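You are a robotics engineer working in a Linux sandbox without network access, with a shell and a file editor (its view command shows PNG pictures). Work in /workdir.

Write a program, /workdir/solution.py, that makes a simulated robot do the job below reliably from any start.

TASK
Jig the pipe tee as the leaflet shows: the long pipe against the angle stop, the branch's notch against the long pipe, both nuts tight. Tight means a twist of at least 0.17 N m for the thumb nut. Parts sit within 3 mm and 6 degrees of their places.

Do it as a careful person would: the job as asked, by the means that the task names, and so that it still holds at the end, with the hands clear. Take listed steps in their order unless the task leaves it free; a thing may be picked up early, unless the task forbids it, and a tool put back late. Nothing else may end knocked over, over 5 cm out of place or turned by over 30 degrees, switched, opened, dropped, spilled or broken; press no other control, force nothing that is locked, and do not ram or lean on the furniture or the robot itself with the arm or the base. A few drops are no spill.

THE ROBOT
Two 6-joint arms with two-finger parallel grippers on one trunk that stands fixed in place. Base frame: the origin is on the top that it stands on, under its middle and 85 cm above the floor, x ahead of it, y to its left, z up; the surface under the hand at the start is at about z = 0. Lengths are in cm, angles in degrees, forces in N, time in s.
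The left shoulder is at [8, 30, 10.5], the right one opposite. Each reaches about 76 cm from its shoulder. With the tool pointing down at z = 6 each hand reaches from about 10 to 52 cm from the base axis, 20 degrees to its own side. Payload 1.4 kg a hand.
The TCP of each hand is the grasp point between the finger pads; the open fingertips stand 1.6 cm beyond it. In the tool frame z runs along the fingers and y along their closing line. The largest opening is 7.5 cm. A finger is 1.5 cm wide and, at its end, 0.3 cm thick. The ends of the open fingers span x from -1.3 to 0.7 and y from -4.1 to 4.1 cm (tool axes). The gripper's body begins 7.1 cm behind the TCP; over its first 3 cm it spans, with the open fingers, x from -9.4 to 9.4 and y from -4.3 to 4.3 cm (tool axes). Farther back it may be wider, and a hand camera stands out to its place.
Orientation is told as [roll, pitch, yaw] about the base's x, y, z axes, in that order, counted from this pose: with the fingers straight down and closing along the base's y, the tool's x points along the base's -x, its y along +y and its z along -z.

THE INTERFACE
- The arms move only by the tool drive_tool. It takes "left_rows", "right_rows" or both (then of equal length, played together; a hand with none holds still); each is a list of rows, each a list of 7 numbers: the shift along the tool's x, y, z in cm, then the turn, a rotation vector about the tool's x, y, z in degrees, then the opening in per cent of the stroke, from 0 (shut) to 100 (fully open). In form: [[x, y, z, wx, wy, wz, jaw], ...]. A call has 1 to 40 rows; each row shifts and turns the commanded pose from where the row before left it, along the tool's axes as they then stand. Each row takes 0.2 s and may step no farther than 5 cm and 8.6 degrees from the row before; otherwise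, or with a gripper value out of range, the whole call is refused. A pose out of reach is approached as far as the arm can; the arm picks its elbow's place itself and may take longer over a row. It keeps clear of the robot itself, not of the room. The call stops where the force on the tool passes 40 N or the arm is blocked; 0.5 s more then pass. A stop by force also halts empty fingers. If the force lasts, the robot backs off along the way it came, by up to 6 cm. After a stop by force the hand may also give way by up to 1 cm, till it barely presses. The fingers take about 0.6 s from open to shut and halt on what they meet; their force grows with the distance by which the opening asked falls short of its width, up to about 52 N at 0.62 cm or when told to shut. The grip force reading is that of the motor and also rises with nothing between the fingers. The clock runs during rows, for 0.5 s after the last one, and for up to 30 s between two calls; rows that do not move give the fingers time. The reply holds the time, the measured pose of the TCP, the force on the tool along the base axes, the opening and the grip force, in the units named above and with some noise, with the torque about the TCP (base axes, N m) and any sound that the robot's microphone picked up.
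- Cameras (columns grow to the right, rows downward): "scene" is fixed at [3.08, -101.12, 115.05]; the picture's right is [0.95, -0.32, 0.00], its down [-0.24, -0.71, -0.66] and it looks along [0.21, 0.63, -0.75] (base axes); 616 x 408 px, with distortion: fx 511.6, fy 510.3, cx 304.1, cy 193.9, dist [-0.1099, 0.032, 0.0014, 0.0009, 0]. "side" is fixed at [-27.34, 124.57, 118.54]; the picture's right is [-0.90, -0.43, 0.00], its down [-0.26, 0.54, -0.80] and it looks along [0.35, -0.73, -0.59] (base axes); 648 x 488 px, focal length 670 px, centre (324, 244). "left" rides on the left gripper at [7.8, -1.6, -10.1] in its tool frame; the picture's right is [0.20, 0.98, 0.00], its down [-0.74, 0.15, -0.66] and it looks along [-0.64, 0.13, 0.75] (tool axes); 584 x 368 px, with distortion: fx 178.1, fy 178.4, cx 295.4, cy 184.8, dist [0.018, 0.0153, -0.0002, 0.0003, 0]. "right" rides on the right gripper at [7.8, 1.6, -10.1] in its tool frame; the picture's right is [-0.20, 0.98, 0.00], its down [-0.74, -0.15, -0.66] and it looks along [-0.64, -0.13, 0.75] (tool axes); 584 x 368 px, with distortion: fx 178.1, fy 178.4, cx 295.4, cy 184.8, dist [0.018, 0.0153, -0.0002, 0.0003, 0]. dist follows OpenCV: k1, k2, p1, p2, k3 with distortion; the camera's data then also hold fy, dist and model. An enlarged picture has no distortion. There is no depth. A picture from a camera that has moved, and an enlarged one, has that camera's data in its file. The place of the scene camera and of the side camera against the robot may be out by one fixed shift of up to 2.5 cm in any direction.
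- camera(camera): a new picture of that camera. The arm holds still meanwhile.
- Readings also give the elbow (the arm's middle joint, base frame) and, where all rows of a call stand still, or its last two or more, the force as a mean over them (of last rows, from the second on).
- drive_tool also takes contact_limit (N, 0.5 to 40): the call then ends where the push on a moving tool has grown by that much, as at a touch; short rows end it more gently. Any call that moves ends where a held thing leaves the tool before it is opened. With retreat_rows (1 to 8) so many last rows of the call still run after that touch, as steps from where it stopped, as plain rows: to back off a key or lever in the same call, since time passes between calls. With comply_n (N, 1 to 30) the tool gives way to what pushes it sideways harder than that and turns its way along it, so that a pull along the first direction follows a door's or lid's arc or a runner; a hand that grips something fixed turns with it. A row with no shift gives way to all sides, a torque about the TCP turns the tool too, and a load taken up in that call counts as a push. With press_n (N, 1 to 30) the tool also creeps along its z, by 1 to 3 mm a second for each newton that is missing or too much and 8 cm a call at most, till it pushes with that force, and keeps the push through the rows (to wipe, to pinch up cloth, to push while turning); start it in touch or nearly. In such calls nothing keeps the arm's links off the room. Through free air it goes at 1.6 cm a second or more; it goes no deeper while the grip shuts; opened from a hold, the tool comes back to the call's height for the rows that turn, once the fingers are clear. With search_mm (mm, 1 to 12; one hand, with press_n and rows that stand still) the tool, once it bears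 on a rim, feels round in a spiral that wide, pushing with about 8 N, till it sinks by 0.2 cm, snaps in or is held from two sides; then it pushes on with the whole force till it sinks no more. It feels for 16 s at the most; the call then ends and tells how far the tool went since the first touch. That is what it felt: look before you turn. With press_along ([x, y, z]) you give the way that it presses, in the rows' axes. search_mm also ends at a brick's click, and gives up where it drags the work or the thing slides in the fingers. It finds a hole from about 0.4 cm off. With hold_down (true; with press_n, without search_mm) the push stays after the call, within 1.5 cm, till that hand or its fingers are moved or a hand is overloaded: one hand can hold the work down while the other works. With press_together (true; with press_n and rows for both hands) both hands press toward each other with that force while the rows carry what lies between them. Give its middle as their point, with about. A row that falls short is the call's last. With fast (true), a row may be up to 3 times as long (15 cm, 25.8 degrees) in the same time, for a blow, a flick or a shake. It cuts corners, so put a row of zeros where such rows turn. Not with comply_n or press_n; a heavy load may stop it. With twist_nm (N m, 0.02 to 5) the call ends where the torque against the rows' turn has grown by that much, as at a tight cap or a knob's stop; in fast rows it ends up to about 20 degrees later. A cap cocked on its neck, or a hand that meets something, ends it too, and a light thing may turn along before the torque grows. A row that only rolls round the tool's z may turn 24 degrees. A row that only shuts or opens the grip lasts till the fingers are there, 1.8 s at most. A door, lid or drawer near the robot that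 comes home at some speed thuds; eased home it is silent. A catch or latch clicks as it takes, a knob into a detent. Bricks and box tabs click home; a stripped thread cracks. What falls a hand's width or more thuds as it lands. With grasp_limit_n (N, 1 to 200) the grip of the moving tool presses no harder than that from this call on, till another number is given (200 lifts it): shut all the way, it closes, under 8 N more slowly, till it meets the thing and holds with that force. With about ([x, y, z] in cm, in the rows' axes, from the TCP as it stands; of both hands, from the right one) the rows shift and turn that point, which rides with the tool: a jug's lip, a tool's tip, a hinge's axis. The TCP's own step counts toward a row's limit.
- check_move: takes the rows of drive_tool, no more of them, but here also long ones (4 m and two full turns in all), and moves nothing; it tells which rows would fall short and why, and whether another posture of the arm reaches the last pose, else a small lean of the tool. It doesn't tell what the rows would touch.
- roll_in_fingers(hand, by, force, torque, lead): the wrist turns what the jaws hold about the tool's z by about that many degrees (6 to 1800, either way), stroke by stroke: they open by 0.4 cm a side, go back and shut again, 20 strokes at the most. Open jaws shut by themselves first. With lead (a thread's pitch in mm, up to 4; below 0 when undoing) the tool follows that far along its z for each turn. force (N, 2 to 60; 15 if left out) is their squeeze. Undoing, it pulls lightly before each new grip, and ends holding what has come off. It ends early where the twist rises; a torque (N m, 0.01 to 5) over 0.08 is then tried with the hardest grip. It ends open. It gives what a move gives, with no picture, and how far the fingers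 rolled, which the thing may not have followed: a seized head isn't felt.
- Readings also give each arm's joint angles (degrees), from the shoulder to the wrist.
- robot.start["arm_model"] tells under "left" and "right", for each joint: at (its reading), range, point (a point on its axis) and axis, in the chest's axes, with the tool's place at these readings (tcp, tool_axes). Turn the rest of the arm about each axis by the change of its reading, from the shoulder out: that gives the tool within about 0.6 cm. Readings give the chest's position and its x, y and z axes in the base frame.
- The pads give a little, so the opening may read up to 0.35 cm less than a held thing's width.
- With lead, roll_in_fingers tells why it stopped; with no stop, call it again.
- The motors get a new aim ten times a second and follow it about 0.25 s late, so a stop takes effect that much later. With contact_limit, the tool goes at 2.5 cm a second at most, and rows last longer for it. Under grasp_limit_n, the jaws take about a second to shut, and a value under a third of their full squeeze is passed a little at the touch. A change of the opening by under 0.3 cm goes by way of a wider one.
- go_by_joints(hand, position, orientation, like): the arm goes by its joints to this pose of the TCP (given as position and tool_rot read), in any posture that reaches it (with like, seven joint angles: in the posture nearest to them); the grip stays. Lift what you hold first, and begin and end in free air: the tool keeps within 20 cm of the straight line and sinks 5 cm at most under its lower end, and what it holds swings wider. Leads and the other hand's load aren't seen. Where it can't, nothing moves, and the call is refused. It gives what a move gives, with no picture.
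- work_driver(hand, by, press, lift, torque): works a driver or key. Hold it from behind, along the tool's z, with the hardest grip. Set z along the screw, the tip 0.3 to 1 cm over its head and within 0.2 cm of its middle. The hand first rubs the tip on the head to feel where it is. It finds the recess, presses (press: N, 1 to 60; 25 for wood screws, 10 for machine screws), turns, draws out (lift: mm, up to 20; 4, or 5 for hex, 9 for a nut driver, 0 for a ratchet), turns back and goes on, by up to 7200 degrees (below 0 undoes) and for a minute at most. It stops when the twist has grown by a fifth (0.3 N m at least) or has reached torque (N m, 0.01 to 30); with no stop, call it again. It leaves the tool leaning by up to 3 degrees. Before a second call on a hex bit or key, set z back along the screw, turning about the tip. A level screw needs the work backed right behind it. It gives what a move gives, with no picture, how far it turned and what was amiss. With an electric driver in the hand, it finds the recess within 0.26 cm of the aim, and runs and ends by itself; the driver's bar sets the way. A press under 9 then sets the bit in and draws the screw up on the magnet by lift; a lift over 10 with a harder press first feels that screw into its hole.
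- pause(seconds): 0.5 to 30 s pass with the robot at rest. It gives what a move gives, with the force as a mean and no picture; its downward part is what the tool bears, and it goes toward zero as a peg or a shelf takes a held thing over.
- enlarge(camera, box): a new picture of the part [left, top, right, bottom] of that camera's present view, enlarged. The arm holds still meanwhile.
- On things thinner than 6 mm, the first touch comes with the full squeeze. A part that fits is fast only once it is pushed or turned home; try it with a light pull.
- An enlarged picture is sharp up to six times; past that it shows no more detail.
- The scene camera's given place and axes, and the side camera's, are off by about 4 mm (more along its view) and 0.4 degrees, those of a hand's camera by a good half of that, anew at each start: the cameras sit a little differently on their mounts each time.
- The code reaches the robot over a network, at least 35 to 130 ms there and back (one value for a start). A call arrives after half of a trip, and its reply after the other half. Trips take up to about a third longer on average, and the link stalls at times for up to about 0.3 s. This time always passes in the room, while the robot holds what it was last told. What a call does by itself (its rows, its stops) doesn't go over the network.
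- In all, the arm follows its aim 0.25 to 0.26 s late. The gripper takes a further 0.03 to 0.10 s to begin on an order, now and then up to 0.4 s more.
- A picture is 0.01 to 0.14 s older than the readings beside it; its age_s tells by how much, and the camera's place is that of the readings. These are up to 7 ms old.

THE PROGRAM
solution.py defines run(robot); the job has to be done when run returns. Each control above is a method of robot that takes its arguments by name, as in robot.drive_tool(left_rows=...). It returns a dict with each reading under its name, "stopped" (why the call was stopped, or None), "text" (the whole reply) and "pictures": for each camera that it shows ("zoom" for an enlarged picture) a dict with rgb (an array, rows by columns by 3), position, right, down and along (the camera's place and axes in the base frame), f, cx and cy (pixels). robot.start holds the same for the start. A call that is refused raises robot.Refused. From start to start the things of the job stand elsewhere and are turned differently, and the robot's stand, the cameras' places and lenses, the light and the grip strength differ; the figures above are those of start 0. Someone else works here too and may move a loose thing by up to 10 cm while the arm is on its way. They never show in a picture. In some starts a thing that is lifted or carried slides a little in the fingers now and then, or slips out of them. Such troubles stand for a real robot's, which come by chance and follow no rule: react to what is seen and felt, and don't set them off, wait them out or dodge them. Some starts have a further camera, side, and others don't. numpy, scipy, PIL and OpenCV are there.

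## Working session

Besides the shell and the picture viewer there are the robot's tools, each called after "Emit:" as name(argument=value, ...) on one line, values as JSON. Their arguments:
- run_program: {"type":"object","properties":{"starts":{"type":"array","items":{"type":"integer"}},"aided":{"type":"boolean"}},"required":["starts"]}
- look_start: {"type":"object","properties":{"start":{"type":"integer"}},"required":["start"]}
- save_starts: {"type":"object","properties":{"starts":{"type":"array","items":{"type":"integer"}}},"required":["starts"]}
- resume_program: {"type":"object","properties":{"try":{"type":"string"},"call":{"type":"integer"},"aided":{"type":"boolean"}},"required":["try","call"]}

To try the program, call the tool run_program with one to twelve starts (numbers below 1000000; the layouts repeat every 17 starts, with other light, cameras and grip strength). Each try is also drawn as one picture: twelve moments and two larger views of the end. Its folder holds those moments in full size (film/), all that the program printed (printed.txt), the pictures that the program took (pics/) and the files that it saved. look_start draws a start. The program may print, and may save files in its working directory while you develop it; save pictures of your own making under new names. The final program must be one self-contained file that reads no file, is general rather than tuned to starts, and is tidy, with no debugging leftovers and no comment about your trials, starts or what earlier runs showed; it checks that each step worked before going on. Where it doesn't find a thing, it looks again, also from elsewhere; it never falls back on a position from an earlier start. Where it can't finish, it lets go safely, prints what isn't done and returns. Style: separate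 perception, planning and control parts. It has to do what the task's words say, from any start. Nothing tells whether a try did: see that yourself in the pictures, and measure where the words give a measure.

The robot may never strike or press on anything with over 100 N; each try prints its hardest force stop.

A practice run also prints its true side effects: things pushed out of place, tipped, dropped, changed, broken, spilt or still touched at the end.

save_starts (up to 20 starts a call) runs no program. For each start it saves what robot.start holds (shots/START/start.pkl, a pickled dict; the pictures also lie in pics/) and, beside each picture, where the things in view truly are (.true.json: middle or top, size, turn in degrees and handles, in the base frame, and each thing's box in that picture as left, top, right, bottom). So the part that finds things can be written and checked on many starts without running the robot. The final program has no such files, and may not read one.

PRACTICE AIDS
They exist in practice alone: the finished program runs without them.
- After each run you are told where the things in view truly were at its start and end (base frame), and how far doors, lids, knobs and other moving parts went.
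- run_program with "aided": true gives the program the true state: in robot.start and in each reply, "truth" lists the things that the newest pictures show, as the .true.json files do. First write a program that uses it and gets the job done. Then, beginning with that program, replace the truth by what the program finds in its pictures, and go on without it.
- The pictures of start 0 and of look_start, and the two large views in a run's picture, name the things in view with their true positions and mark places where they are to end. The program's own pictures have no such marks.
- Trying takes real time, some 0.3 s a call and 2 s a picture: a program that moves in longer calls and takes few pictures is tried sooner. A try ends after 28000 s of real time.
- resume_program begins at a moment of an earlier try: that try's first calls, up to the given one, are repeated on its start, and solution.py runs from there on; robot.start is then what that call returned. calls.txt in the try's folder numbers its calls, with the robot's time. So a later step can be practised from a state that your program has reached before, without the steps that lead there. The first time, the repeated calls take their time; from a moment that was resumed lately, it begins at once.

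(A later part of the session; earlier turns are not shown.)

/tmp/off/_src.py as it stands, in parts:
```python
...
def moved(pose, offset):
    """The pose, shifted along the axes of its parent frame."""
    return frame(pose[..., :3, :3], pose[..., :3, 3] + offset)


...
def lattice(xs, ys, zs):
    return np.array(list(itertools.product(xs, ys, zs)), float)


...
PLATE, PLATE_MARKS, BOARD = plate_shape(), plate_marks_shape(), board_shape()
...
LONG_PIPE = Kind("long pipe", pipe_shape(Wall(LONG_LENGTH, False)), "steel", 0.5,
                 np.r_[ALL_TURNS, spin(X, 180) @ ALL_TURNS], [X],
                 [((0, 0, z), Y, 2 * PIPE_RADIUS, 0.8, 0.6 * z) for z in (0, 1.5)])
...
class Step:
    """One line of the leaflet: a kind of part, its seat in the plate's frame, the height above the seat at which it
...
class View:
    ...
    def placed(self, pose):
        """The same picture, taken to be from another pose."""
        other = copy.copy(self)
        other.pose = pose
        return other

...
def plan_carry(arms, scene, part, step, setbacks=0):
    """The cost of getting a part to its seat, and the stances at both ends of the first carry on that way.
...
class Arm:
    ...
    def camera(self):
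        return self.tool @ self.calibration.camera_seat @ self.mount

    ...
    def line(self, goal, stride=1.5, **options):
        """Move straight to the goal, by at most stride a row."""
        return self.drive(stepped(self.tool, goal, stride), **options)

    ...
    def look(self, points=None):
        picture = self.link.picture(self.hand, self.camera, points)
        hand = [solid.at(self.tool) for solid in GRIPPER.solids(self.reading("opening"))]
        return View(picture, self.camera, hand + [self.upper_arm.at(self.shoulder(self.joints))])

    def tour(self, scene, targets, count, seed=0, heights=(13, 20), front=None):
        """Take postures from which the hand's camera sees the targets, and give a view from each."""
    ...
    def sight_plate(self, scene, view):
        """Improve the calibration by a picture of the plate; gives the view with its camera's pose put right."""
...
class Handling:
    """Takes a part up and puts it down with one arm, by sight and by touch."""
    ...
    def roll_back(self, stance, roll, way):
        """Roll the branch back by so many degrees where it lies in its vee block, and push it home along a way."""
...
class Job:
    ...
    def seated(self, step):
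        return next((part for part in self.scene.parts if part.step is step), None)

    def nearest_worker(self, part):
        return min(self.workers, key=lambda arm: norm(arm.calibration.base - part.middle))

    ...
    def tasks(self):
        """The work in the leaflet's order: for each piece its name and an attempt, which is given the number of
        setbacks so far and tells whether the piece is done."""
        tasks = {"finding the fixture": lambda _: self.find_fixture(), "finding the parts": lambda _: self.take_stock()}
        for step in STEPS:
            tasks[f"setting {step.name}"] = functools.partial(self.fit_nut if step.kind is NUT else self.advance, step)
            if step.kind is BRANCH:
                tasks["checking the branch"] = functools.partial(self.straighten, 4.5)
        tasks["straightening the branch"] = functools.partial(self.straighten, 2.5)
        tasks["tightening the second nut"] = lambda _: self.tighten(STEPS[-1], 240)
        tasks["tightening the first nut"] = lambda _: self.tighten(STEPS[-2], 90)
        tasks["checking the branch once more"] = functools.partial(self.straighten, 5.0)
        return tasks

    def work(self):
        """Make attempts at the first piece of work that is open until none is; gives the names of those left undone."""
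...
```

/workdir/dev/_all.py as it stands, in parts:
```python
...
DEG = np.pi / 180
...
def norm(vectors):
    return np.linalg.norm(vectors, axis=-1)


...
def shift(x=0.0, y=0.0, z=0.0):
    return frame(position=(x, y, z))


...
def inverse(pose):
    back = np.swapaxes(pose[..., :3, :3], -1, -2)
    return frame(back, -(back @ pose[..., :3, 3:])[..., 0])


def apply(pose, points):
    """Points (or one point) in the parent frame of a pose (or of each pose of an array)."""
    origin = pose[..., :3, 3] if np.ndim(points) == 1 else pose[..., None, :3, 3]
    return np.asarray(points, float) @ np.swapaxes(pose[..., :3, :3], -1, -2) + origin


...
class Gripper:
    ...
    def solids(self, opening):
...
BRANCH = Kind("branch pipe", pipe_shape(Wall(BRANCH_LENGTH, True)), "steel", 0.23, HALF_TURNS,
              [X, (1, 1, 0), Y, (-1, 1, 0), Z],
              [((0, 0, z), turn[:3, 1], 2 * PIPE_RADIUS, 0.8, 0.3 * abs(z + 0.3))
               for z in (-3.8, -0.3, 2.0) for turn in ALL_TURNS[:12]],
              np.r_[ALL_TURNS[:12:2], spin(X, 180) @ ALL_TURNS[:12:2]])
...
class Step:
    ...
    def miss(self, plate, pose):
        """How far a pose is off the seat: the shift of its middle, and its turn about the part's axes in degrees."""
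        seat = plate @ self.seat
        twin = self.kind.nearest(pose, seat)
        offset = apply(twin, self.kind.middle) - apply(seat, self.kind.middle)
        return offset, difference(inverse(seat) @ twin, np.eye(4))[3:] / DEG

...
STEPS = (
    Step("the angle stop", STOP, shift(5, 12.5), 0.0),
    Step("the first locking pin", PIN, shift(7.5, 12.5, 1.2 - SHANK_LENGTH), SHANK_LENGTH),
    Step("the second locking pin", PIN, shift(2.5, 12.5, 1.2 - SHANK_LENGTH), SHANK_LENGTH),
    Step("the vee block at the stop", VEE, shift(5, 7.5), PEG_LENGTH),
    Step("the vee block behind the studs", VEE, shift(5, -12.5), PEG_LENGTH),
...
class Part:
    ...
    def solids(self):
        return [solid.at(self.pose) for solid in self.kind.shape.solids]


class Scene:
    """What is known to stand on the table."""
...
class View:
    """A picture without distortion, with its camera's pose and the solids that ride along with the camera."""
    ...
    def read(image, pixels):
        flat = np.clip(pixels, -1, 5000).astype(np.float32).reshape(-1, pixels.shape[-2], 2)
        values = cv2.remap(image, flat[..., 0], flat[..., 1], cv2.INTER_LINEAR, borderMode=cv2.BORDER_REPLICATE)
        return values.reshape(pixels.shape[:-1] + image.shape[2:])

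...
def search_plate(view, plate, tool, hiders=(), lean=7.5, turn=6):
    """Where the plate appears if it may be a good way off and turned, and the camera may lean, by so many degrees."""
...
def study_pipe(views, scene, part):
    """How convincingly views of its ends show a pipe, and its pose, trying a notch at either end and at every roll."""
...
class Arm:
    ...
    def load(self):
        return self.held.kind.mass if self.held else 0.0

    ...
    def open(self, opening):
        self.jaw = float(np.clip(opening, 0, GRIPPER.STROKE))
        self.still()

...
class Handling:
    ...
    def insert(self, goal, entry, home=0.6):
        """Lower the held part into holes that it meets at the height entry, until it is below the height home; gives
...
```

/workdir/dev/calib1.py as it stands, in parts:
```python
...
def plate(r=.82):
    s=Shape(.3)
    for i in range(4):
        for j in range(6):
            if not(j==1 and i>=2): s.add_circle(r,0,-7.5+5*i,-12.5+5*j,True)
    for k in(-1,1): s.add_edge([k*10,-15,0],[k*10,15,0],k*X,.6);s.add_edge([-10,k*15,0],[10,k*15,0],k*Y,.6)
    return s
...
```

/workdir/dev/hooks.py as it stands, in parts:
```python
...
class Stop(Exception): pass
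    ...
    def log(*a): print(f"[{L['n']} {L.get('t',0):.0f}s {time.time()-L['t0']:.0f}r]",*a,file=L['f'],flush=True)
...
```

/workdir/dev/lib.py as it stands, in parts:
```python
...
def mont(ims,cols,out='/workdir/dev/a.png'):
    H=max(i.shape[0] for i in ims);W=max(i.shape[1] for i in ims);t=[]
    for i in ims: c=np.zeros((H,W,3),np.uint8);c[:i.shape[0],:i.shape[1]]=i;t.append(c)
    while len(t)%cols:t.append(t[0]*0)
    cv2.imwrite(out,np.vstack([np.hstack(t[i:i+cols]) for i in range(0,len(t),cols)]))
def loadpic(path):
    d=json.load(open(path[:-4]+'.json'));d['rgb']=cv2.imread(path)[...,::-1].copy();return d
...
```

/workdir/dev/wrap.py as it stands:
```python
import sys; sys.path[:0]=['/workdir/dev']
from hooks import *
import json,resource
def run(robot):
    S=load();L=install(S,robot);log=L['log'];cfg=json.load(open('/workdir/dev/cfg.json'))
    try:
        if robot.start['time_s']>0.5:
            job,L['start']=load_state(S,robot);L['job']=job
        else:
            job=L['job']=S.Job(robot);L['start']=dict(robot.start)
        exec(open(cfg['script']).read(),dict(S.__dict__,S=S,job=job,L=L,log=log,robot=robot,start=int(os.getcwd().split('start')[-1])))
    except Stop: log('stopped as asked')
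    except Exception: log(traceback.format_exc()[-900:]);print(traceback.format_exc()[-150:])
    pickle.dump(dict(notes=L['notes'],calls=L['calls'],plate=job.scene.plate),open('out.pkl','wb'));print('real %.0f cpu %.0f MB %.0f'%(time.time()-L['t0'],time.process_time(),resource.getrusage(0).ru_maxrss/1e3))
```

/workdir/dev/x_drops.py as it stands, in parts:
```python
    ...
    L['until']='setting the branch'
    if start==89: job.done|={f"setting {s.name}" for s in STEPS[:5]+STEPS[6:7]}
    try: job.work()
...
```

View /workdir/dev/a.png

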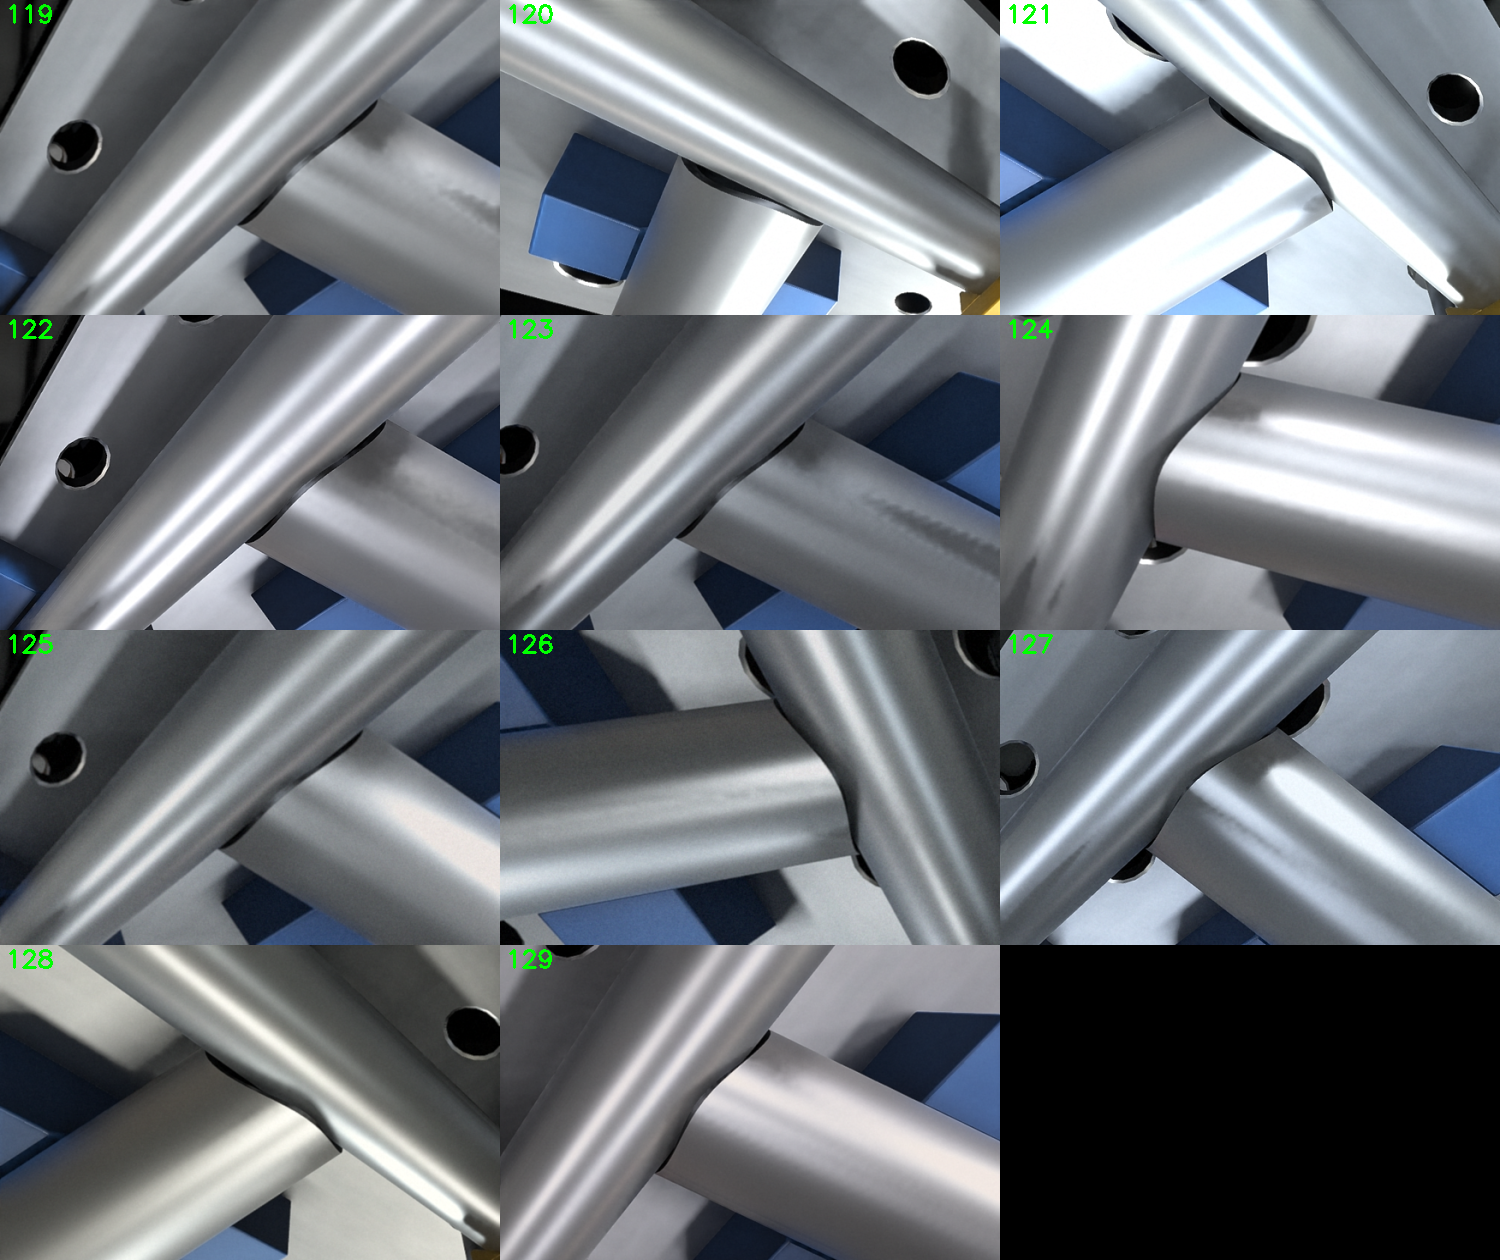

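```bash
cd /workdir && cat > dev/t6.py <<'EOF'
from lib import *
Y0={0:-9,1:6,2:1,3:-9,4:-9,5:21,6:-4,7:11,8:-9,9:1,10:31,11:-9,12:-9,13:1,14:6,15:-9,16:41}
def pics(d): return sorted(glob.glob(d+'/pics/*.png'),key=lambda f:int(os.path.basename(f).split('_')[0]))
def measure(d,fs):
    y0=Y0[int(d.split('start')[-1])%17];plate=shift(32.5,y0,3);sc=Scene(plate)
    for st in STEPS:
        p=Part(st.kind,plate@st.seat);sc.parts.append(p)
        if st.kind is BRANCH: br,step=p,st
    hid=[s for p in sc.parts for s in p.solids()];views=[];sup=[]
    for a,b in fs:
        v=View(loadpic(b));tool=v.pose@shift(0,4,10)
        f=search_plate(v,plate,tool,hid);pose=plate@inverse(f.pose)@v.pose;sup.append(round(f.support,2))
        views.append(View(loadpic(a),pose))
    m,pose=study_pipe(views,sc,br);o,t=step.miss(plate,pose)
    return 'plate %s merit %.2f off %s turn %s'%(sup,m,o,t)
if __name__=='__main__':
    for d in sorted(glob.glob('/workdir/runs/'+sys.argv[1])):
        f=pics(d);print(d[-3:],measure(d,[f[-4:-2],f[-2:]]),flush=True)
EOF
time python dev/t6.py '034*'; python - <<'EOF'
import re
L=open('/workdir/runs/034_start120/calls.txt').read().split('\n')
print(L[650:660])
EOF
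```

```text
119 plate [np.float64(0.87), np.float64(0.83)] merit 0.66 off [-0.02 -0.01  0.08] turn [0.35 0.25 2.3 ]
120 plate [np.float64(0.59), np.float64(0.71)] merit 0.71 off [-0.19 -0.01  0.02] turn [-0.1   0.25 -3.33]
121 plate [np.float64(0.67), np.float64(0.72)] merit 0.67 off [-0.15 -0.01  0.05] turn [-0.44  0.38 -0.75]
122 plate [np.float64(0.8), np.float64(0.84)] merit 0.71 off [-0.01  0.01 -0.  ] turn [0.2  0.25 1.27]
123 plate [np.float64(0.81), np.float64(0.78)] merit 0.68 off [-0.02  0.01  0.03] turn [-0.01  0.22  1.  ]
124 plate [np.float64(0.55), np.float64(0.87)] merit 0.67 off [-0.01  0.05  0.07] turn [-0.03 -0.11  0.8 ]
125 plate [np.float64(0.53), np.float64(0.74)] merit 0.62 off [0.04 0.   0.06] turn [ 0.13 -0.15  1.47]
126 plate [np.float64(0.79), np.float64(0.84)] merit 0.64 off [-0.05 -0.01  0.07] turn [-0.47 -0.08 -1.02]
127 plate [np.float64(0.74), np.float64(0.74)] merit 0.69 off [-0.02  0.02  0.07] turn [0.05 0.21 0.65]
128 plate [np.float64(0.74), np.float64(0.77)] merit 0.66 off [ 0.01 -0.03 -0.1 ] turn [-0.16  0.46  2.07]
129 plate [np.float64(0.72), np.float64(0.85)] merit 0.67 off [-0.07  0.03  0.07] turn [ 0.19  0.21 -0.42]
['651 1278.5 s drive_tool', '652 1280.0 s drive_tool', '653 1281.0 s drive_tool', '654 1281.9 s drive_tool', '655 1283.7 s drive_tool', '656 1286.9 s drive_tool', '657 1291.7 s drive_tool', '658 1296.7 s drive_tool', '659 1299.3 s drive_tool', '660 1299.4 s enlarge']
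real	1m19.775s
user	1m18.188s
sys	0m2.163s
```

```bash
cd /workdir && cat > dev/t7.py <<'EOF'
from t6 import *
import re
for d in sys.argv[2:]:
    d='/workdir/runs/'+d
    L=[l.split() for l in open(d+'/calls.txt').read().strip().split('\n')]
    f=[x for x in pics(d) if not os.path.basename(x).startswith('000')]
    k=0;seq='';idx={}
    for i,l in enumerate(L):
        if l[3] in('camera','enlarge'): idx[i]=f[k];k+=1;seq+='p'
        else: seq+='d'
    print(d[-3:],k,len(f))
    for m in re.finditer(r'(?<=d)(?=(pp)d{1,3}(pp)d)',seq):
        a,b=m.start(1),m.start(2)
        if float(L[a][1])>float(sys.argv[1]): print(a+1,L[a][1],os.path.basename(idx[b]),measure(d,[(idx[a],idx[a+1]),(idx[b],idx[b+1])]).replace('np.float64',''),flush=True)
EOF
time python dev/t7.py 600 034_start120 034_start121
```

```text
120 333 333
341 622.6 384_zoom.png plate [(0.58), (0.77)] merit 0.71 off [-0.23 -0.02  0.  ] turn [  0.15   0.27 -21.86]
372 667.9 416_zoom.png plate [(0.75), (0.77)] merit 0.69 off [0.03 0.   0.02] turn [0.05 0.25 4.03]
375 673.2 419_zoom.png plate [(0.77), (0.58)] merit 0.70 off [ 0.01 -0.    0.02] turn [-0.06  0.27  2.74]
378 681.8 423_zoom.png plate [(0.58), (0.79)] merit 0.69 off [ 0.02 -0.    0.01] turn [ -0.08   0.26 -18.02]
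610 1199.3 665_zoom.png plate [(0.59), (0.72)] merit 0.71 off [-0.02  0.    0.01] turn [ -0.09   0.18 -15.6 ]
631 1235.6 687_zoom.png plate [(0.59), (0.71)] merit 0.70 off [-0.08  0.03  0.02] turn [ 0.18  0.32 10.84]
660 1299.4 717_zoom.png plate [(0.61), (0.69)] merit 0.72 off [-0.05  0.01  0.  ] turn [ 0.17  0.19 -4.86]
682 1337.4 739_zoom.png plate [(0.59), (0.71)] merit 0.70 off [-0.02  0.02  0.02] turn [ 0.07  0.26 -4.2 ]
733 1462.1 792_zoom.png plate [(0.59), (0.71)] merit 0.71 off [-0.05  0.02  0.02] turn [ 0.07  0.25 -8.48]
752 1497.8 811_zoom.png plate [(0.59), (0.72)] merit 0.70 off [-0.16  0.    0.02] turn [-0.06  0.57 16.13]
755 1502.2 814_zoom.png plate [(0.72), (0.59)] merit 0.70 off [-0.16  0.    0.01] turn [-0.08  0.49 16.28]
758 1513.0 817_zoom.png plate [(0.59), (0.72)] merit 0.70 off [-0.17  0.    0.02] turn [-0.09  0.48 15.88]
790 1560.5 850_zoom.png plate [(0.59), (0.71)] merit 0.71 off [-0.03  0.01  0.03] turn [ -0.04   0.23 -10.31]
793 1565.0 853_zoom.png plate [(0.71), (0.59)] merit 0.70 off [-0.05  0.02 -0.01] turn [  0.08   0.11 -11.17]
796 1574.1 856_zoom.png plate [(0.59), (0.72)] merit 0.69 off [-0.04  0.01 -0.02] turn [ 0.1   0.11 -9.83]
817 1612.5 878_zoom.png plate [(0.59), (0.72)] merit 0.72 off [-0.14 -0.01  0.01] turn [-0.3   0.28  1.02]
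820 1617.0 881_zoom.png plate [(0.72), (0.6)] merit 0.70 off [-0.13 -0.02  0.01] turn [ -0.39   0.16 -11.  ]
823 1628.3 884_zoom.png plate [(0.6), (0.72)] merit 0.70 off [-0.13 -0.02  0.01] turn [-0.39  0.16 -9.94]
826 1632.8 887_zoom.png plate [(0.72), (0.58)] merit 0.71 off [-0.14 -0.02  0.01] turn [-0.35  0.22 -1.92]
829 1643.7 890_zoom.png plate [(0.58), (0.72)] merit 0.70 off [-0.13 -0.02 -0.  ] turn [-0.32  0.31 11.07]
849 1680.3 910_zoom.png plate [(0.6), (0.7)] merit 0.71 off [-0.25 -0.01  0.02] turn [-0.21  0.29 19.4 ]
852 1684.8 914_zoom.png plate [(0.7), (0.58)] merit 0.71 off [-0.24 -0.02  0.02] turn [-0.32  0.29 19.62]
855 1695.9 917_zoom.png plate [(0.58), (0.73)] merit 0.71 off [-0.24 -0.01  0.02] turn [-0.33  0.32 19.64]
888 1747.2 950_zoom.png plate [(0.59), (0.71)] merit 0.71 off [-0.03  0.03 -0.  ] turn [ 0.    0.23 -9.5 ]
891 1751.7 953_zoom.png plate [(0.71), (0.58)] merit 0.70 off [ 0.    0.03 -0.02] turn [ 0.04  0.39 -8.61]
894 1762.0 956_zoom.png plate [(0.58), (0.72)] merit 0.70 off [-0.    0.03 -0.01] turn [ 0.06  0.35 -8.87]
913 1798.1 976_zoom.png plate [(0.59), (0.72)] merit 0.71 off [-0.11  0.02  0.02] turn [-0.04  0.41 10.03]
934 1835.0 997_zoom.png plate [(0.58), (0.71)] merit 0.70 off [-0.22  0.    0.01] turn [-0.11  0.24 17.14]
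937 1839.5 1000_zoom.png plate [(0.71), (0.58)] merit 0.71 off [-0.22  0.    0.01] turn [-0.09  0.28 16.98]
940 1849.0 1003_zoom.png plate [(0.58), (0.72)] merit 0.70 off [-0.22  0.    0.01] turn [-0.11  0.28 16.94]
979 1912.0 1043_zoom.png plate [(0.79), (0.67)] merit 0.68 off [-0.02 -0.01  0.04] turn [ 0.19  0.29 -0.54]
988 1938.3 1052_zoom.png plate [(0.72), (0.72)] merit 0.69 off [0.   0.01 0.04] turn [ 0.19  0.33 -2.43]
991 1944.7 1055_zoom.png plate [(0.72), (0.58)] merit 0.71 off [-0.02 -0.    0.01] turn [ -0.02   0.28 -20.77]
994 1954.7 1058_zoom.png plate [(0.58), (0.73)] merit 0.70 off [-0.02 -0.    0.01] turn [-0.01  0.28 -7.84]
1026 2006.4 1091_zoom.png plate [(0.58), (0.72)] merit 0.71 off [-0.73 -0.02  0.02] turn [ -0.43  -0.13 -67.29]
1029 2010.9 1095_zoom.png plate [(0.72), (0.58)] merit 0.71 off [-0.73 -0.02  0.02] turn [ -0.4   -0.1  -67.44]
1033 2023.9 1098_zoom.png plate [(0.58), (0.72)] merit 0.68 off [-0.73 -0.01  0.  ] turn [ -0.65   0.01 -67.06]
1071 2082.4 1137_zoom.png plate [(0.59), (0.72)] merit 0.70 off [-0.07  0.01 -0.03] turn [ 0.26  0.4  -2.6 ]
1074 2087.1 1141_zoom.png plate [(0.72), (0.58)] merit 0.70 off [-0.09  0.02  0.02] turn [  0.25   0.24 -12.44]
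1078 2098.2 1144_zoom.png plate [(0.58), (0.72)] merit 0.71 off [-0.09  0.02  0.01] turn [  0.28   0.25 -11.59]
1109 2144.0 1175_zoom.png plate [(0.59), (0.71)] merit 0.68 off [-0.22  0.02  0.01] turn [-0.12  0.28 14.5 ]
1112 2148.6 1179_zoom.png plate [(0.71), (0.57)] merit 0.71 off [-0.21  0.02  0.01] turn [-0.02  0.25 14.96]
1116 2160.8 1182_zoom.png plate [(0.57), (0.69)] merit 0.71 off [-0.21  0.02  0.01] turn [ 0.02  0.19 14.75]
1149 2215.7 1216_zoom.png plate [(0.77), (0.12)] merit 0.53 off [-0.09 -0.    0.08] turn [ 0.4  -0.16 57.66]
1158 2241.6 1225_zoom.png plate [(0.57), (0.73)] merit 0.70 off [-0.06 -0.   -0.05] turn [ 0.31  0.35 -8.39]
1178 2279.0 1245_zoom.png plate [(0.59), (0.71)] merit 0.71 off [-0.19 -0.01  0.02] turn [-0.1   0.25 -3.33]
121 156 156
346 621.4 391_zoom.png plate [(0.49), (0.72)] merit 0.62 off [-0.13  0.    0.05] turn [-0.1   0.57 -4.54]
597 1196.4 654_zoom.png plate [(0.67), (0.72)] merit 0.67 off [-0.1  -0.02 -0.  ] turn [ 0.01  0.4  -5.02]
618 1233.5 676_zoom.png plate [(0.7), (0.71)] merit 0.69 off [-0.13  0.01  0.06] turn [-0.24  0.31  0.6 ]
670 1367.5 730_zoom.png plate [(0.67), (0.72)] merit 0.67 off [-0.15 -0.01  0.05] turn [-0.44  0.38 -0.75]
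real	5m58.322s
user	5m58.509s
sys	0m1.660s
```

```bash
cd /workdir && python - <<'EOF'
import sys;sys.path.insert(0,'dev')
from t6 import *
d='/workdir/runs/034_start120';ims=[]
for n in (384,416,423,1043,1098,1182,1216,1225,1245):
    p=loadpic(f'{d}/pics/{n:03d}_zoom.png');print(n,p['position'],p['f'])
    im=cv2.resize(p['rgb'][...,::-1],(500,315),interpolation=cv2.INTER_AREA);cv2.putText(im,str(n),(5,22),0,0.8,(0,255,0),2);ims.append(im)
mont(ims,3)
for s in range(119,130):
    f=pics(f'/workdir/runs/034_start{s}');y0=Y0[s%17];print(s,np.array(loadpic(f[-2])['position'])-[36.5,y0,6.6])
EOF
grep -n "def plan_views" -A48 src/g_planning.py src/h_routes.py | cut -d- -f3- | cut -c1-130
```

```text
384 [46.51, 7.74, 21.62] 542.4
416 [46.99, 7.91, 21.74] 522.2
423 [46.7, 7.77, 21.91] 546.6
1043 [44.3, 0.72, 22.37] 638.2
1098 [46.28, 7.75, 21.75] 550.9
1182 [46.7, 7.52, 21.87] 530.1
1216 [44.5, 0.9, 22.6] 643.5
1225 [46.84, 7.66, 21.55] 526.2
1245 [46.95, 7.54, 21.88] 546.6
119 [ 6.96 -0.3  14.54]
120 [10.45  1.54 15.28]
121 [ 4.9   5.71 17.37]
122 [ 7.5 -0.3 14.3]
123 [ 7.69 -1.58 13.58]
124 [ 3.45 -2.93 15.55]
125 [ 8.7  -1.85 13.73]
126 [ 6.56  1.3  18.54]
127 [ 5.02 -0.42 18.24]
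128 [ 7.53  5.54 19.63]
129 [ 8.94  0.29 19.79]
src/g_planning.py:141:def plan_views(space, targets, count, seed=0, heights=(13, 20), front=None):
    """Postures from which the hand's camera sees the target points well and from different sides, or from a front."""
    arm, random = space.arm, np.random.default_rng(seed)
    size = 2500 if front is None else 12000
    positions = targets.mean(0) + random.uniform(-24, 24, (size, 3))
    positions[:, 2] = random.uniform(*heights, size)
    tools = aimed(arm.calibration.base, positions, *random.uniform((-10, -100, -22), (35, 100, 22), (size, 3)).T)
    joints, margins = arm.solve(tools)
    tools, joints = tools[margins > 5], joints[margins > 5]
    if not len(tools):
        return []
    cameras = tools @ arm.mount
    local = apply(inverse(cameras), targets)
    pixels = local[..., :2] / np.maximum(local[..., 2:], 0.05) * arm.view.focal + arm.view.centre
    height = cameras[:, None, 2, 3] - targets[:, 2]
    quality = arm.view.read(cv2.erode(arm.view.free, np.ones((25, 25))), pixels) * (local[..., 2] > 2)
    quality = quality * np.sqrt(np.maximum(height, 0)) / norm(local) ** 1.5
    if front is not None:
        quality *= ramp(unit(cameras[:, None, :3, 3] - targets) @ unit(front), -0.3, 1) ** 4
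    keep = np.argsort(-quality.sum(1))[:400]
    room, _, excursion = space.room(tools[keep], joints[keep])
    fits = (room > 1.5) & (excursion < space.BORDER - 2)
    joints, cameras, quality = (array[keep[fits]] for array in (joints, cameras, quality))
    if not len(joints):
        return []
    quality *= [~arm.upper_arm.blocks(apply(link, camera[:3, 3]), apply(link, targets), 0.5)
                for link, camera in zip(inverse(arm.shoulder(joints)), cameras)]
    need, chosen = np.ones_like(quality), []
    for _ in range(count):
        best = np.argmax((quality * need).sum(1))
        chosen.append(best)
        apart = (norm(cameras[:, :3, 3] - cameras[best, :3, 3]) / 16) ** 2 + (norm(joints - joints[best]) / 2.0) ** 2
        need *= 1 - ramp(quality[best], 0, 0.7 * quality.max()) * (0.35 + 0.65 * np.exp(-apart))[:, None]
    order, at = [], arm.joints
    while chosen:
        order.append(min(chosen, key=lambda i: np.abs(joints[i] - at).max()))
        chosen.remove(order[-1])
        at = joints[order[-1]]
    return list(joints[order])
```

View /workdir/dev/a.png

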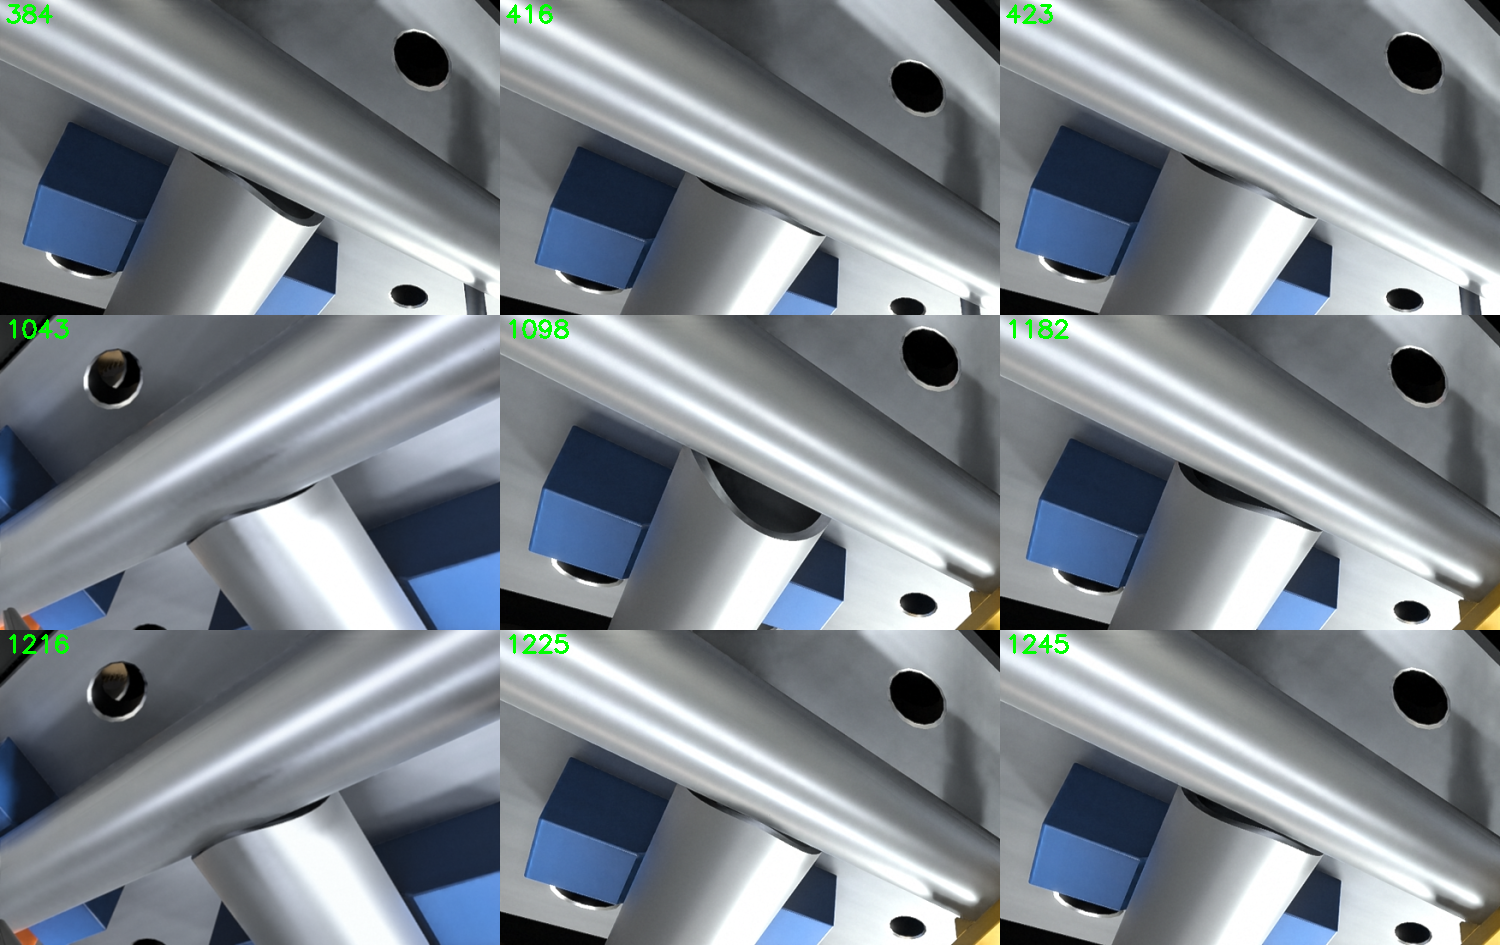

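```bash
cd /workdir && cat > dev/t8.py <<'EOF'
from lib import *
for d in sorted(glob.glob('/workdir/runs/02[4-9]*')):
    try: o=pickle.load(open(d+'/out.pkl','rb'))
    except Exception: continue
    for n in o['notes']:
        if n[0]=='study' and n[3]=='branch pipe':
            plate=n[6];step=STEPS[7];off,turn=step.miss(plate,n[5])
            if norm(off)>1: continue
            eye=apply(inverse(plate),n[2][-1]['pose'][:3,3])-[4,0,3.6]
            # truth of the newest call that has it
            c=n[2][-1]['call'];first=o.get('first',0)
            tr=[t for t in o['calls'][c-1][2].get('truth',[]) if 'branch' in t['name']] if c-1<len(o['calls']) else []
            if tr: print(d.split('/')[-1],c,'theta %.0f side %.0f'%(np.arctan2(eye[0],eye[2])/DEG,np.arctan2(eye[1],eye[2])/DEG),'roll %.1f short %.2f'%(turn[2],off[0]),{k:v for k,v in tr[0].items() if k in('tilt','centre')})
EOF
timeout 200 python dev/t8.py | cut -c1-140 | tail -70
```

```text
026_start67 486 theta 30 side 3 roll 4.9 short -0.01 {'centre': [30.6, 41.0, 6.6], 'tilt': 90}
026_start69 329 theta 26 side -21 roll 2.2 short 0.03 {'centre': [30.7, 6.0, 6.6], 'tilt': 90}
026_start73 312 theta 11 side -5 roll 1.0 short -0.03 {'centre': [30.6, 21.0, 6.6], 'tilt': 90}
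026_start73 539 theta 11 side -4 roll 3.6 short -0.08 {'centre': [30.6, 21.0, 6.6], 'tilt': 90}
026_start74 387 theta 29 side -3 roll 4.0 short 0.02 {'centre': [30.7, -4.0, 6.6], 'tilt': 90}
026_start76 365 theta 29 side -14 roll -0.3 short -0.03 {'centre': [30.6, -9.0, 6.6], 'tilt': 90}
027_start70 420 theta 16 side 0 roll -1.8 short -0.06 {'centre': [30.6, 1.0, 6.6], 'tilt': 90}
027_start70 686 theta 19 side 19 roll -15.4 short -0.01 {'centre': [30.6, 1.0, 6.6], 'tilt': 90}
027_start70 692 theta 17 side 19 roll -5.8 short -0.09 {'centre': [30.6, 1.0, 6.6], 'tilt': 90}
027_start70 698 theta 16 side 19 roll -6.1 short -0.09 {'centre': [30.6, 1.0, 6.6], 'tilt': 90}
027_start72 335 theta 30 side -5 roll -1.8 short 0.01 {'centre': [30.7, -9.0, 6.6], 'tilt': 90}
027_start72 660 theta 29 side -6 roll -5.5 short -0.06 {'centre': [30.6, -9.0, 6.6], 'tilt': 90}
027_start75 318 theta 26 side -21 roll 1.3 short 0.03 {'centre': [30.7, 11.0, 6.6], 'tilt': 90}
027_start75 598 theta 17 side 2 roll 4.5 short -0.05 {'centre': [30.6, 11.0, 6.6], 'tilt': 90}
027_start77 321 theta 17 side 1 roll 0.6 short 0.03 {'centre': [30.7, 1.0, 6.6], 'tilt': 90}
027_start77 637 theta 22 side 19 roll 4.1 short -0.05 {'centre': [30.6, 1.0, 6.6], 'tilt': 90}
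027_start79 348 theta 29 side -5 roll 5.6 short -0.17 {'centre': [30.5, -9.0, 6.6], 'tilt': 90}
027_start79 571 theta 29 side -6 roll 5.2 short -0.16 {'centre': [30.5, -9.0, 6.6], 'tilt': 90}
027_start82 285 theta 24 side -20 roll 1.6 short -0.01 {'centre': [30.6, 6.0, 6.6], 'tilt': 90}
027_start82 601 theta 20 side 18 roll 5.0 short -0.09 {'centre': [30.6, 6.0, 6.6], 'tilt': 90}
027_start83 390 theta 29 side -5 roll -9.8 short 0.01 {'centre': [30.7, -9.0, 6.6], 'tilt': 90}
027_start83 397 theta 29 side -3 roll -4.3 short -0.02 {'centre': [30.7, -9.0, 6.6], 'tilt': 90}
027_start83 950 theta 28 side -2 roll -6.4 short -0.07 {'centre': [30.6, -9.0, 6.6], 'tilt': 90}
027_start85 309 theta 29 side -6 roll -3.6 short -0.01 {'centre': [30.7, -9.0, 6.6], 'tilt': 90}
027_start85 537 theta 28 side -5 roll -6.1 short -0.06 {'centre': [30.6, -9.0, 6.6], 'tilt': 90}
028_start87 276 theta 17 side 0 roll -2.4 short -0.01 {'centre': [30.7, 1.0, 6.6], 'tilt': 90}
028_start87 288 theta 16 side 19 roll -4.0 short -0.01 {'centre': [30.7, 1.0, 6.6], 'tilt': 90}
028_start87 299 theta 17 side 18 roll -2.7 short -0.02 {'centre': [30.7, 1.0, 6.6], 'tilt': 90}
028_start87 310 theta 17 side 19 roll -2.5 short -0.01 {'centre': [30.7, 1.0, 6.6], 'tilt': 90}
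028_start87 321 theta 17 side 19 roll -2.2 short -0.02 {'centre': [30.7, 1.0, 6.6], 'tilt': 90}
028_start87 332 theta 17 side 18 roll -2.8 short -0.02 {'centre': [30.7, 1.0, 6.6], 'tilt': 90}
028_start87 343 theta 17 side 18 roll -2.3 short 0.00 {'centre': [30.7, 1.0, 6.6], 'tilt': 90}
028_start87 356 theta 17 side 19 roll -2.6 short -0.02 {'centre': [30.7, 1.0, 6.6], 'tilt': 90}
028_start87 369 theta 17 side 19 roll -2.6 short -0.01 {'centre': [30.7, 1.0, 6.6], 'tilt': 90}
028_start87 382 theta 17 side 19 roll -2.7 short -0.01 {'centre': [30.7, 1.0, 6.6], 'tilt': 90}
028_start87 395 theta 17 side 19 roll -1.9 short -0.00 {'centre': [30.7, 1.0, 6.6], 'tilt': 90}
028_start87 408 theta 18 side 19 roll -2.2 short -0.02 {'centre': [30.7, 1.0, 6.6], 'tilt': 90}
028_start87 421 theta 17 side 19 roll -2.4 short -0.01 {'centre': [30.7, 1.0, 6.6], 'tilt': 90}
028_start89 125 theta 31 side -4 roll -4.6 short 0.44 {'centre': [31.1, -9.0, 6.6], 'tilt': 90}
028_start89 132 theta 31 side -5 roll -4.6 short 0.45 {'centre': [31.1, -9.0, 6.6], 'tilt': 90}
028_start90 916 theta 10 side -10 roll 2.0 short -0.03 {'centre': [30.6, 21.0, 6.6], 'tilt': 90}
028_start90 1081 theta 11 side -9 roll 2.5 short -0.03 {'centre': [30.6, 21.0, 6.6], 'tilt': 90}
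028_start91 687 theta 28 side -4 roll -3.2 short -0.04 {'centre': [30.6, -4.0, 6.6], 'tilt': 90}
028_start91 826 theta 27 side -3 roll -2.7 short -0.03 {'centre': [30.6, -4.0, 6.6], 'tilt': 90}
028_start93 657 theta 13 side -0 roll -0.4 short 0.02 {'centre': [30.7, -9.0, 6.6], 'tilt': 90}
028_start93 845 theta 12 side 1 roll -0.5 short 0.02 {'centre': [30.7, -9.0, 6.6], 'tilt': 90}
028_start95 437 theta 22 side 3 roll -2.0 short -0.01 {'centre': [30.7, 31.0, 6.6], 'tilt': 90}
028_start95 560 theta 22 side 5 roll -2.5 short 0.00 {'centre': [30.7, 31.0, 6.6], 'tilt': 90}
028_start98 693 theta 15 side 0 roll 0.5 short 0.02 {'centre': [30.7, 1.0, 6.6], 'tilt': 90}
028_start98 991 theta 22 side 18 roll 16.1 short 0.06 {'centre': [30.7, 1.0, 6.6], 'tilt': 90}
028_start98 997 theta 22 side 18 roll 1.7 short 0.00 {'centre': [30.7, 1.0, 6.6], 'tilt': 90}
028_start98 1003 theta 22 side 18 roll 1.6 short -0.00 {'centre': [30.7, 1.0, 6.6], 'tilt': 90}
029_start72 330 theta 29 side -6 roll -1.9 short -0.00 {'centre': [30.7, -9.0, 6.6], 'tilt': 90}
029_start72 336 theta 30 side -7 roll -2.0 short -0.02 {'centre': [30.7, -9.0, 6.6], 'tilt': 90}
029_start72 342 theta 30 side -6 roll -2.1 short -0.01 {'centre': [30.7, -9.0, 6.6], 'tilt': 90}
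029_start72 363 theta 29 side -7 roll 2.7 short -0.02 {'centre': [30.6, -9.0, 6.6], 'tilt': 90}
029_start72 369 theta 29 side -6 roll 2.0 short -0.03 {'centre': [30.6, -9.0, 6.6], 'tilt': 90}
029_start72 375 theta 30 side -6 roll 2.1 short -0.02 {'centre': [30.6, -9.0, 6.6], 'tilt': 90}
029_start72 397 theta 30 side -6 roll -1.6 short -0.05 {'centre': [30.6, -9.0, 6.6], 'tilt': 90}
029_start72 403 theta 30 side -6 roll -1.6 short -0.05 {'centre': [30.6, -9.0, 6.6], 'tilt': 90}
029_start75 323 theta 25 side -20 roll -0.4 short -0.03 {'centre': [30.6, 11.0, 6.6], 'tilt': 90}
029_start75 332 theta 23 side 7 roll -0.0 short -0.07 {'centre': [30.6, 11.0, 6.6], 'tilt': 90}
029_start75 338 theta 22 side 7 roll -0.3 short -0.05 {'centre': [30.6, 11.0, 6.6], 'tilt': 90}
029_start75 359 theta 22 side 8 roll -1.0 short -0.05 {'centre': [30.6, 11.0, 6.6], 'tilt': 90}
029_start75 365 theta 22 side 8 roll 4.5 short -0.04 {'centre': [30.6, 11.0, 6.6], 'tilt': 90}
029_start75 386 theta 22 side 8 roll -0.6 short -0.04 {'centre': [30.6, 11.0, 6.6], 'tilt': 90}
029_start75 392 theta 22 side 8 roll -0.4 short -0.05 {'centre': [30.6, 11.0, 6.6], 'tilt': 90}
029_start75 414 theta 22 side 9 roll -4.5 short -0.04 {'centre': [30.6, 11.0, 6.6], 'tilt': 90}
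029_start75 420 theta 22 side 7 roll -4.0 short -0.04 {'centre': [30.6, 11.0, 6.6], 'tilt': 90}
029_start75 444 theta 22 side 8 roll -0.6 short -0.01 {'centre': [30.7, 11.0, 6.6], 'tilt': 90}
```

```bash
cd /workdir && cat > dev/x.py <<'EOF'
src=open('_src.py').read();a=src.index('def plan_views');b=src.index('\n\n\n',a)
ns=dict(S.__dict__);exec(src[a:b].replace('-0.3, 1) ** 4','-0.3, 1) ** 60'),ns)
job.done|={f"setting {s.name}" for s in STEPS[:3]+STEPS[8:]}|{"tightening the second nut","tightening the first nut","checking the branch","straightening the branch","checking the branch once more"}
slide0=Handling.slide
Handling.slide=lambda self,goal,way:self.arm.line(moved(self.arm.tool,1.3*way),0.3) if self.kind is LONG_PIPE else slide0(self,goal,way)
Step.fits0=Step.fits
Step.fits=lambda s,plate,pose:s.fits0(plate,pose) or s.kind.is_pipe and norm(s.miss(plate,pose)[0])<0.7
log('UNDONE',job.work())
branch=job.seated(STEPS[7]);scene=job.scene;plain=S.plan_views
def shoot(arm,end,front,tag):
    for view in arm.tour(scene,end+lattice(*[(-2.2,2.2)]*3),1,0,(10,19),front):
        arm.sight_plate(scene,arm.look(apply(scene.plate,PLATE.points)))
        L['notes'].append(('roll',L['meta'](view.placed(arm.camera)),tag,scene.plate))
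        e=arm.camera[:3,3]-end;log('VIEW',tag,np.arctan2(e[:2],e[2])/DEG,norm(e))
for state,roll in enumerate((0,7,-13)):
    branch.pose=scene.plate@STEPS[7].seat
    if roll:
        st=plan_carry(job.workers,scene,branch,STEPS[7],0)[1]
        Handling(st[0].arm,scene,branch).roll_back(st[0],roll,scene.plate[:3,0]);branch.step=STEPS[7]
        branch.pose=scene.plate@STEPS[7].seat
    arm=job.nearest_worker(branch);ax=scene.plate[:3,0]
    shoot(arm,branch.middle-4.9*ax,Z-ax,(state,'plain'))
    S.plan_views=ns['plan_views']
    for th,sd in ((-25,0),(-10,-25),(-8,0),(-10,25),(10,30),(6,0),(10,-30),(22,-22),(20,0),(22,22),(33,0)):
        try: shoot(arm,branch.middle+4.9*ax,scene.plate[:3,:3]@np.array([np.tan(th*DEG),np.tan(sd*DEG),1]),(state,(th,sd)))
        except Trouble as t: log('TR',t)
    S.plan_views=plain
    log('TRUTH',[t for t in L['truth'] if 'pipe' in t['name'] and 'board' not in t['name']])
EOF
cp dev/wrap.py solution.py
```

```text
(no output)
```

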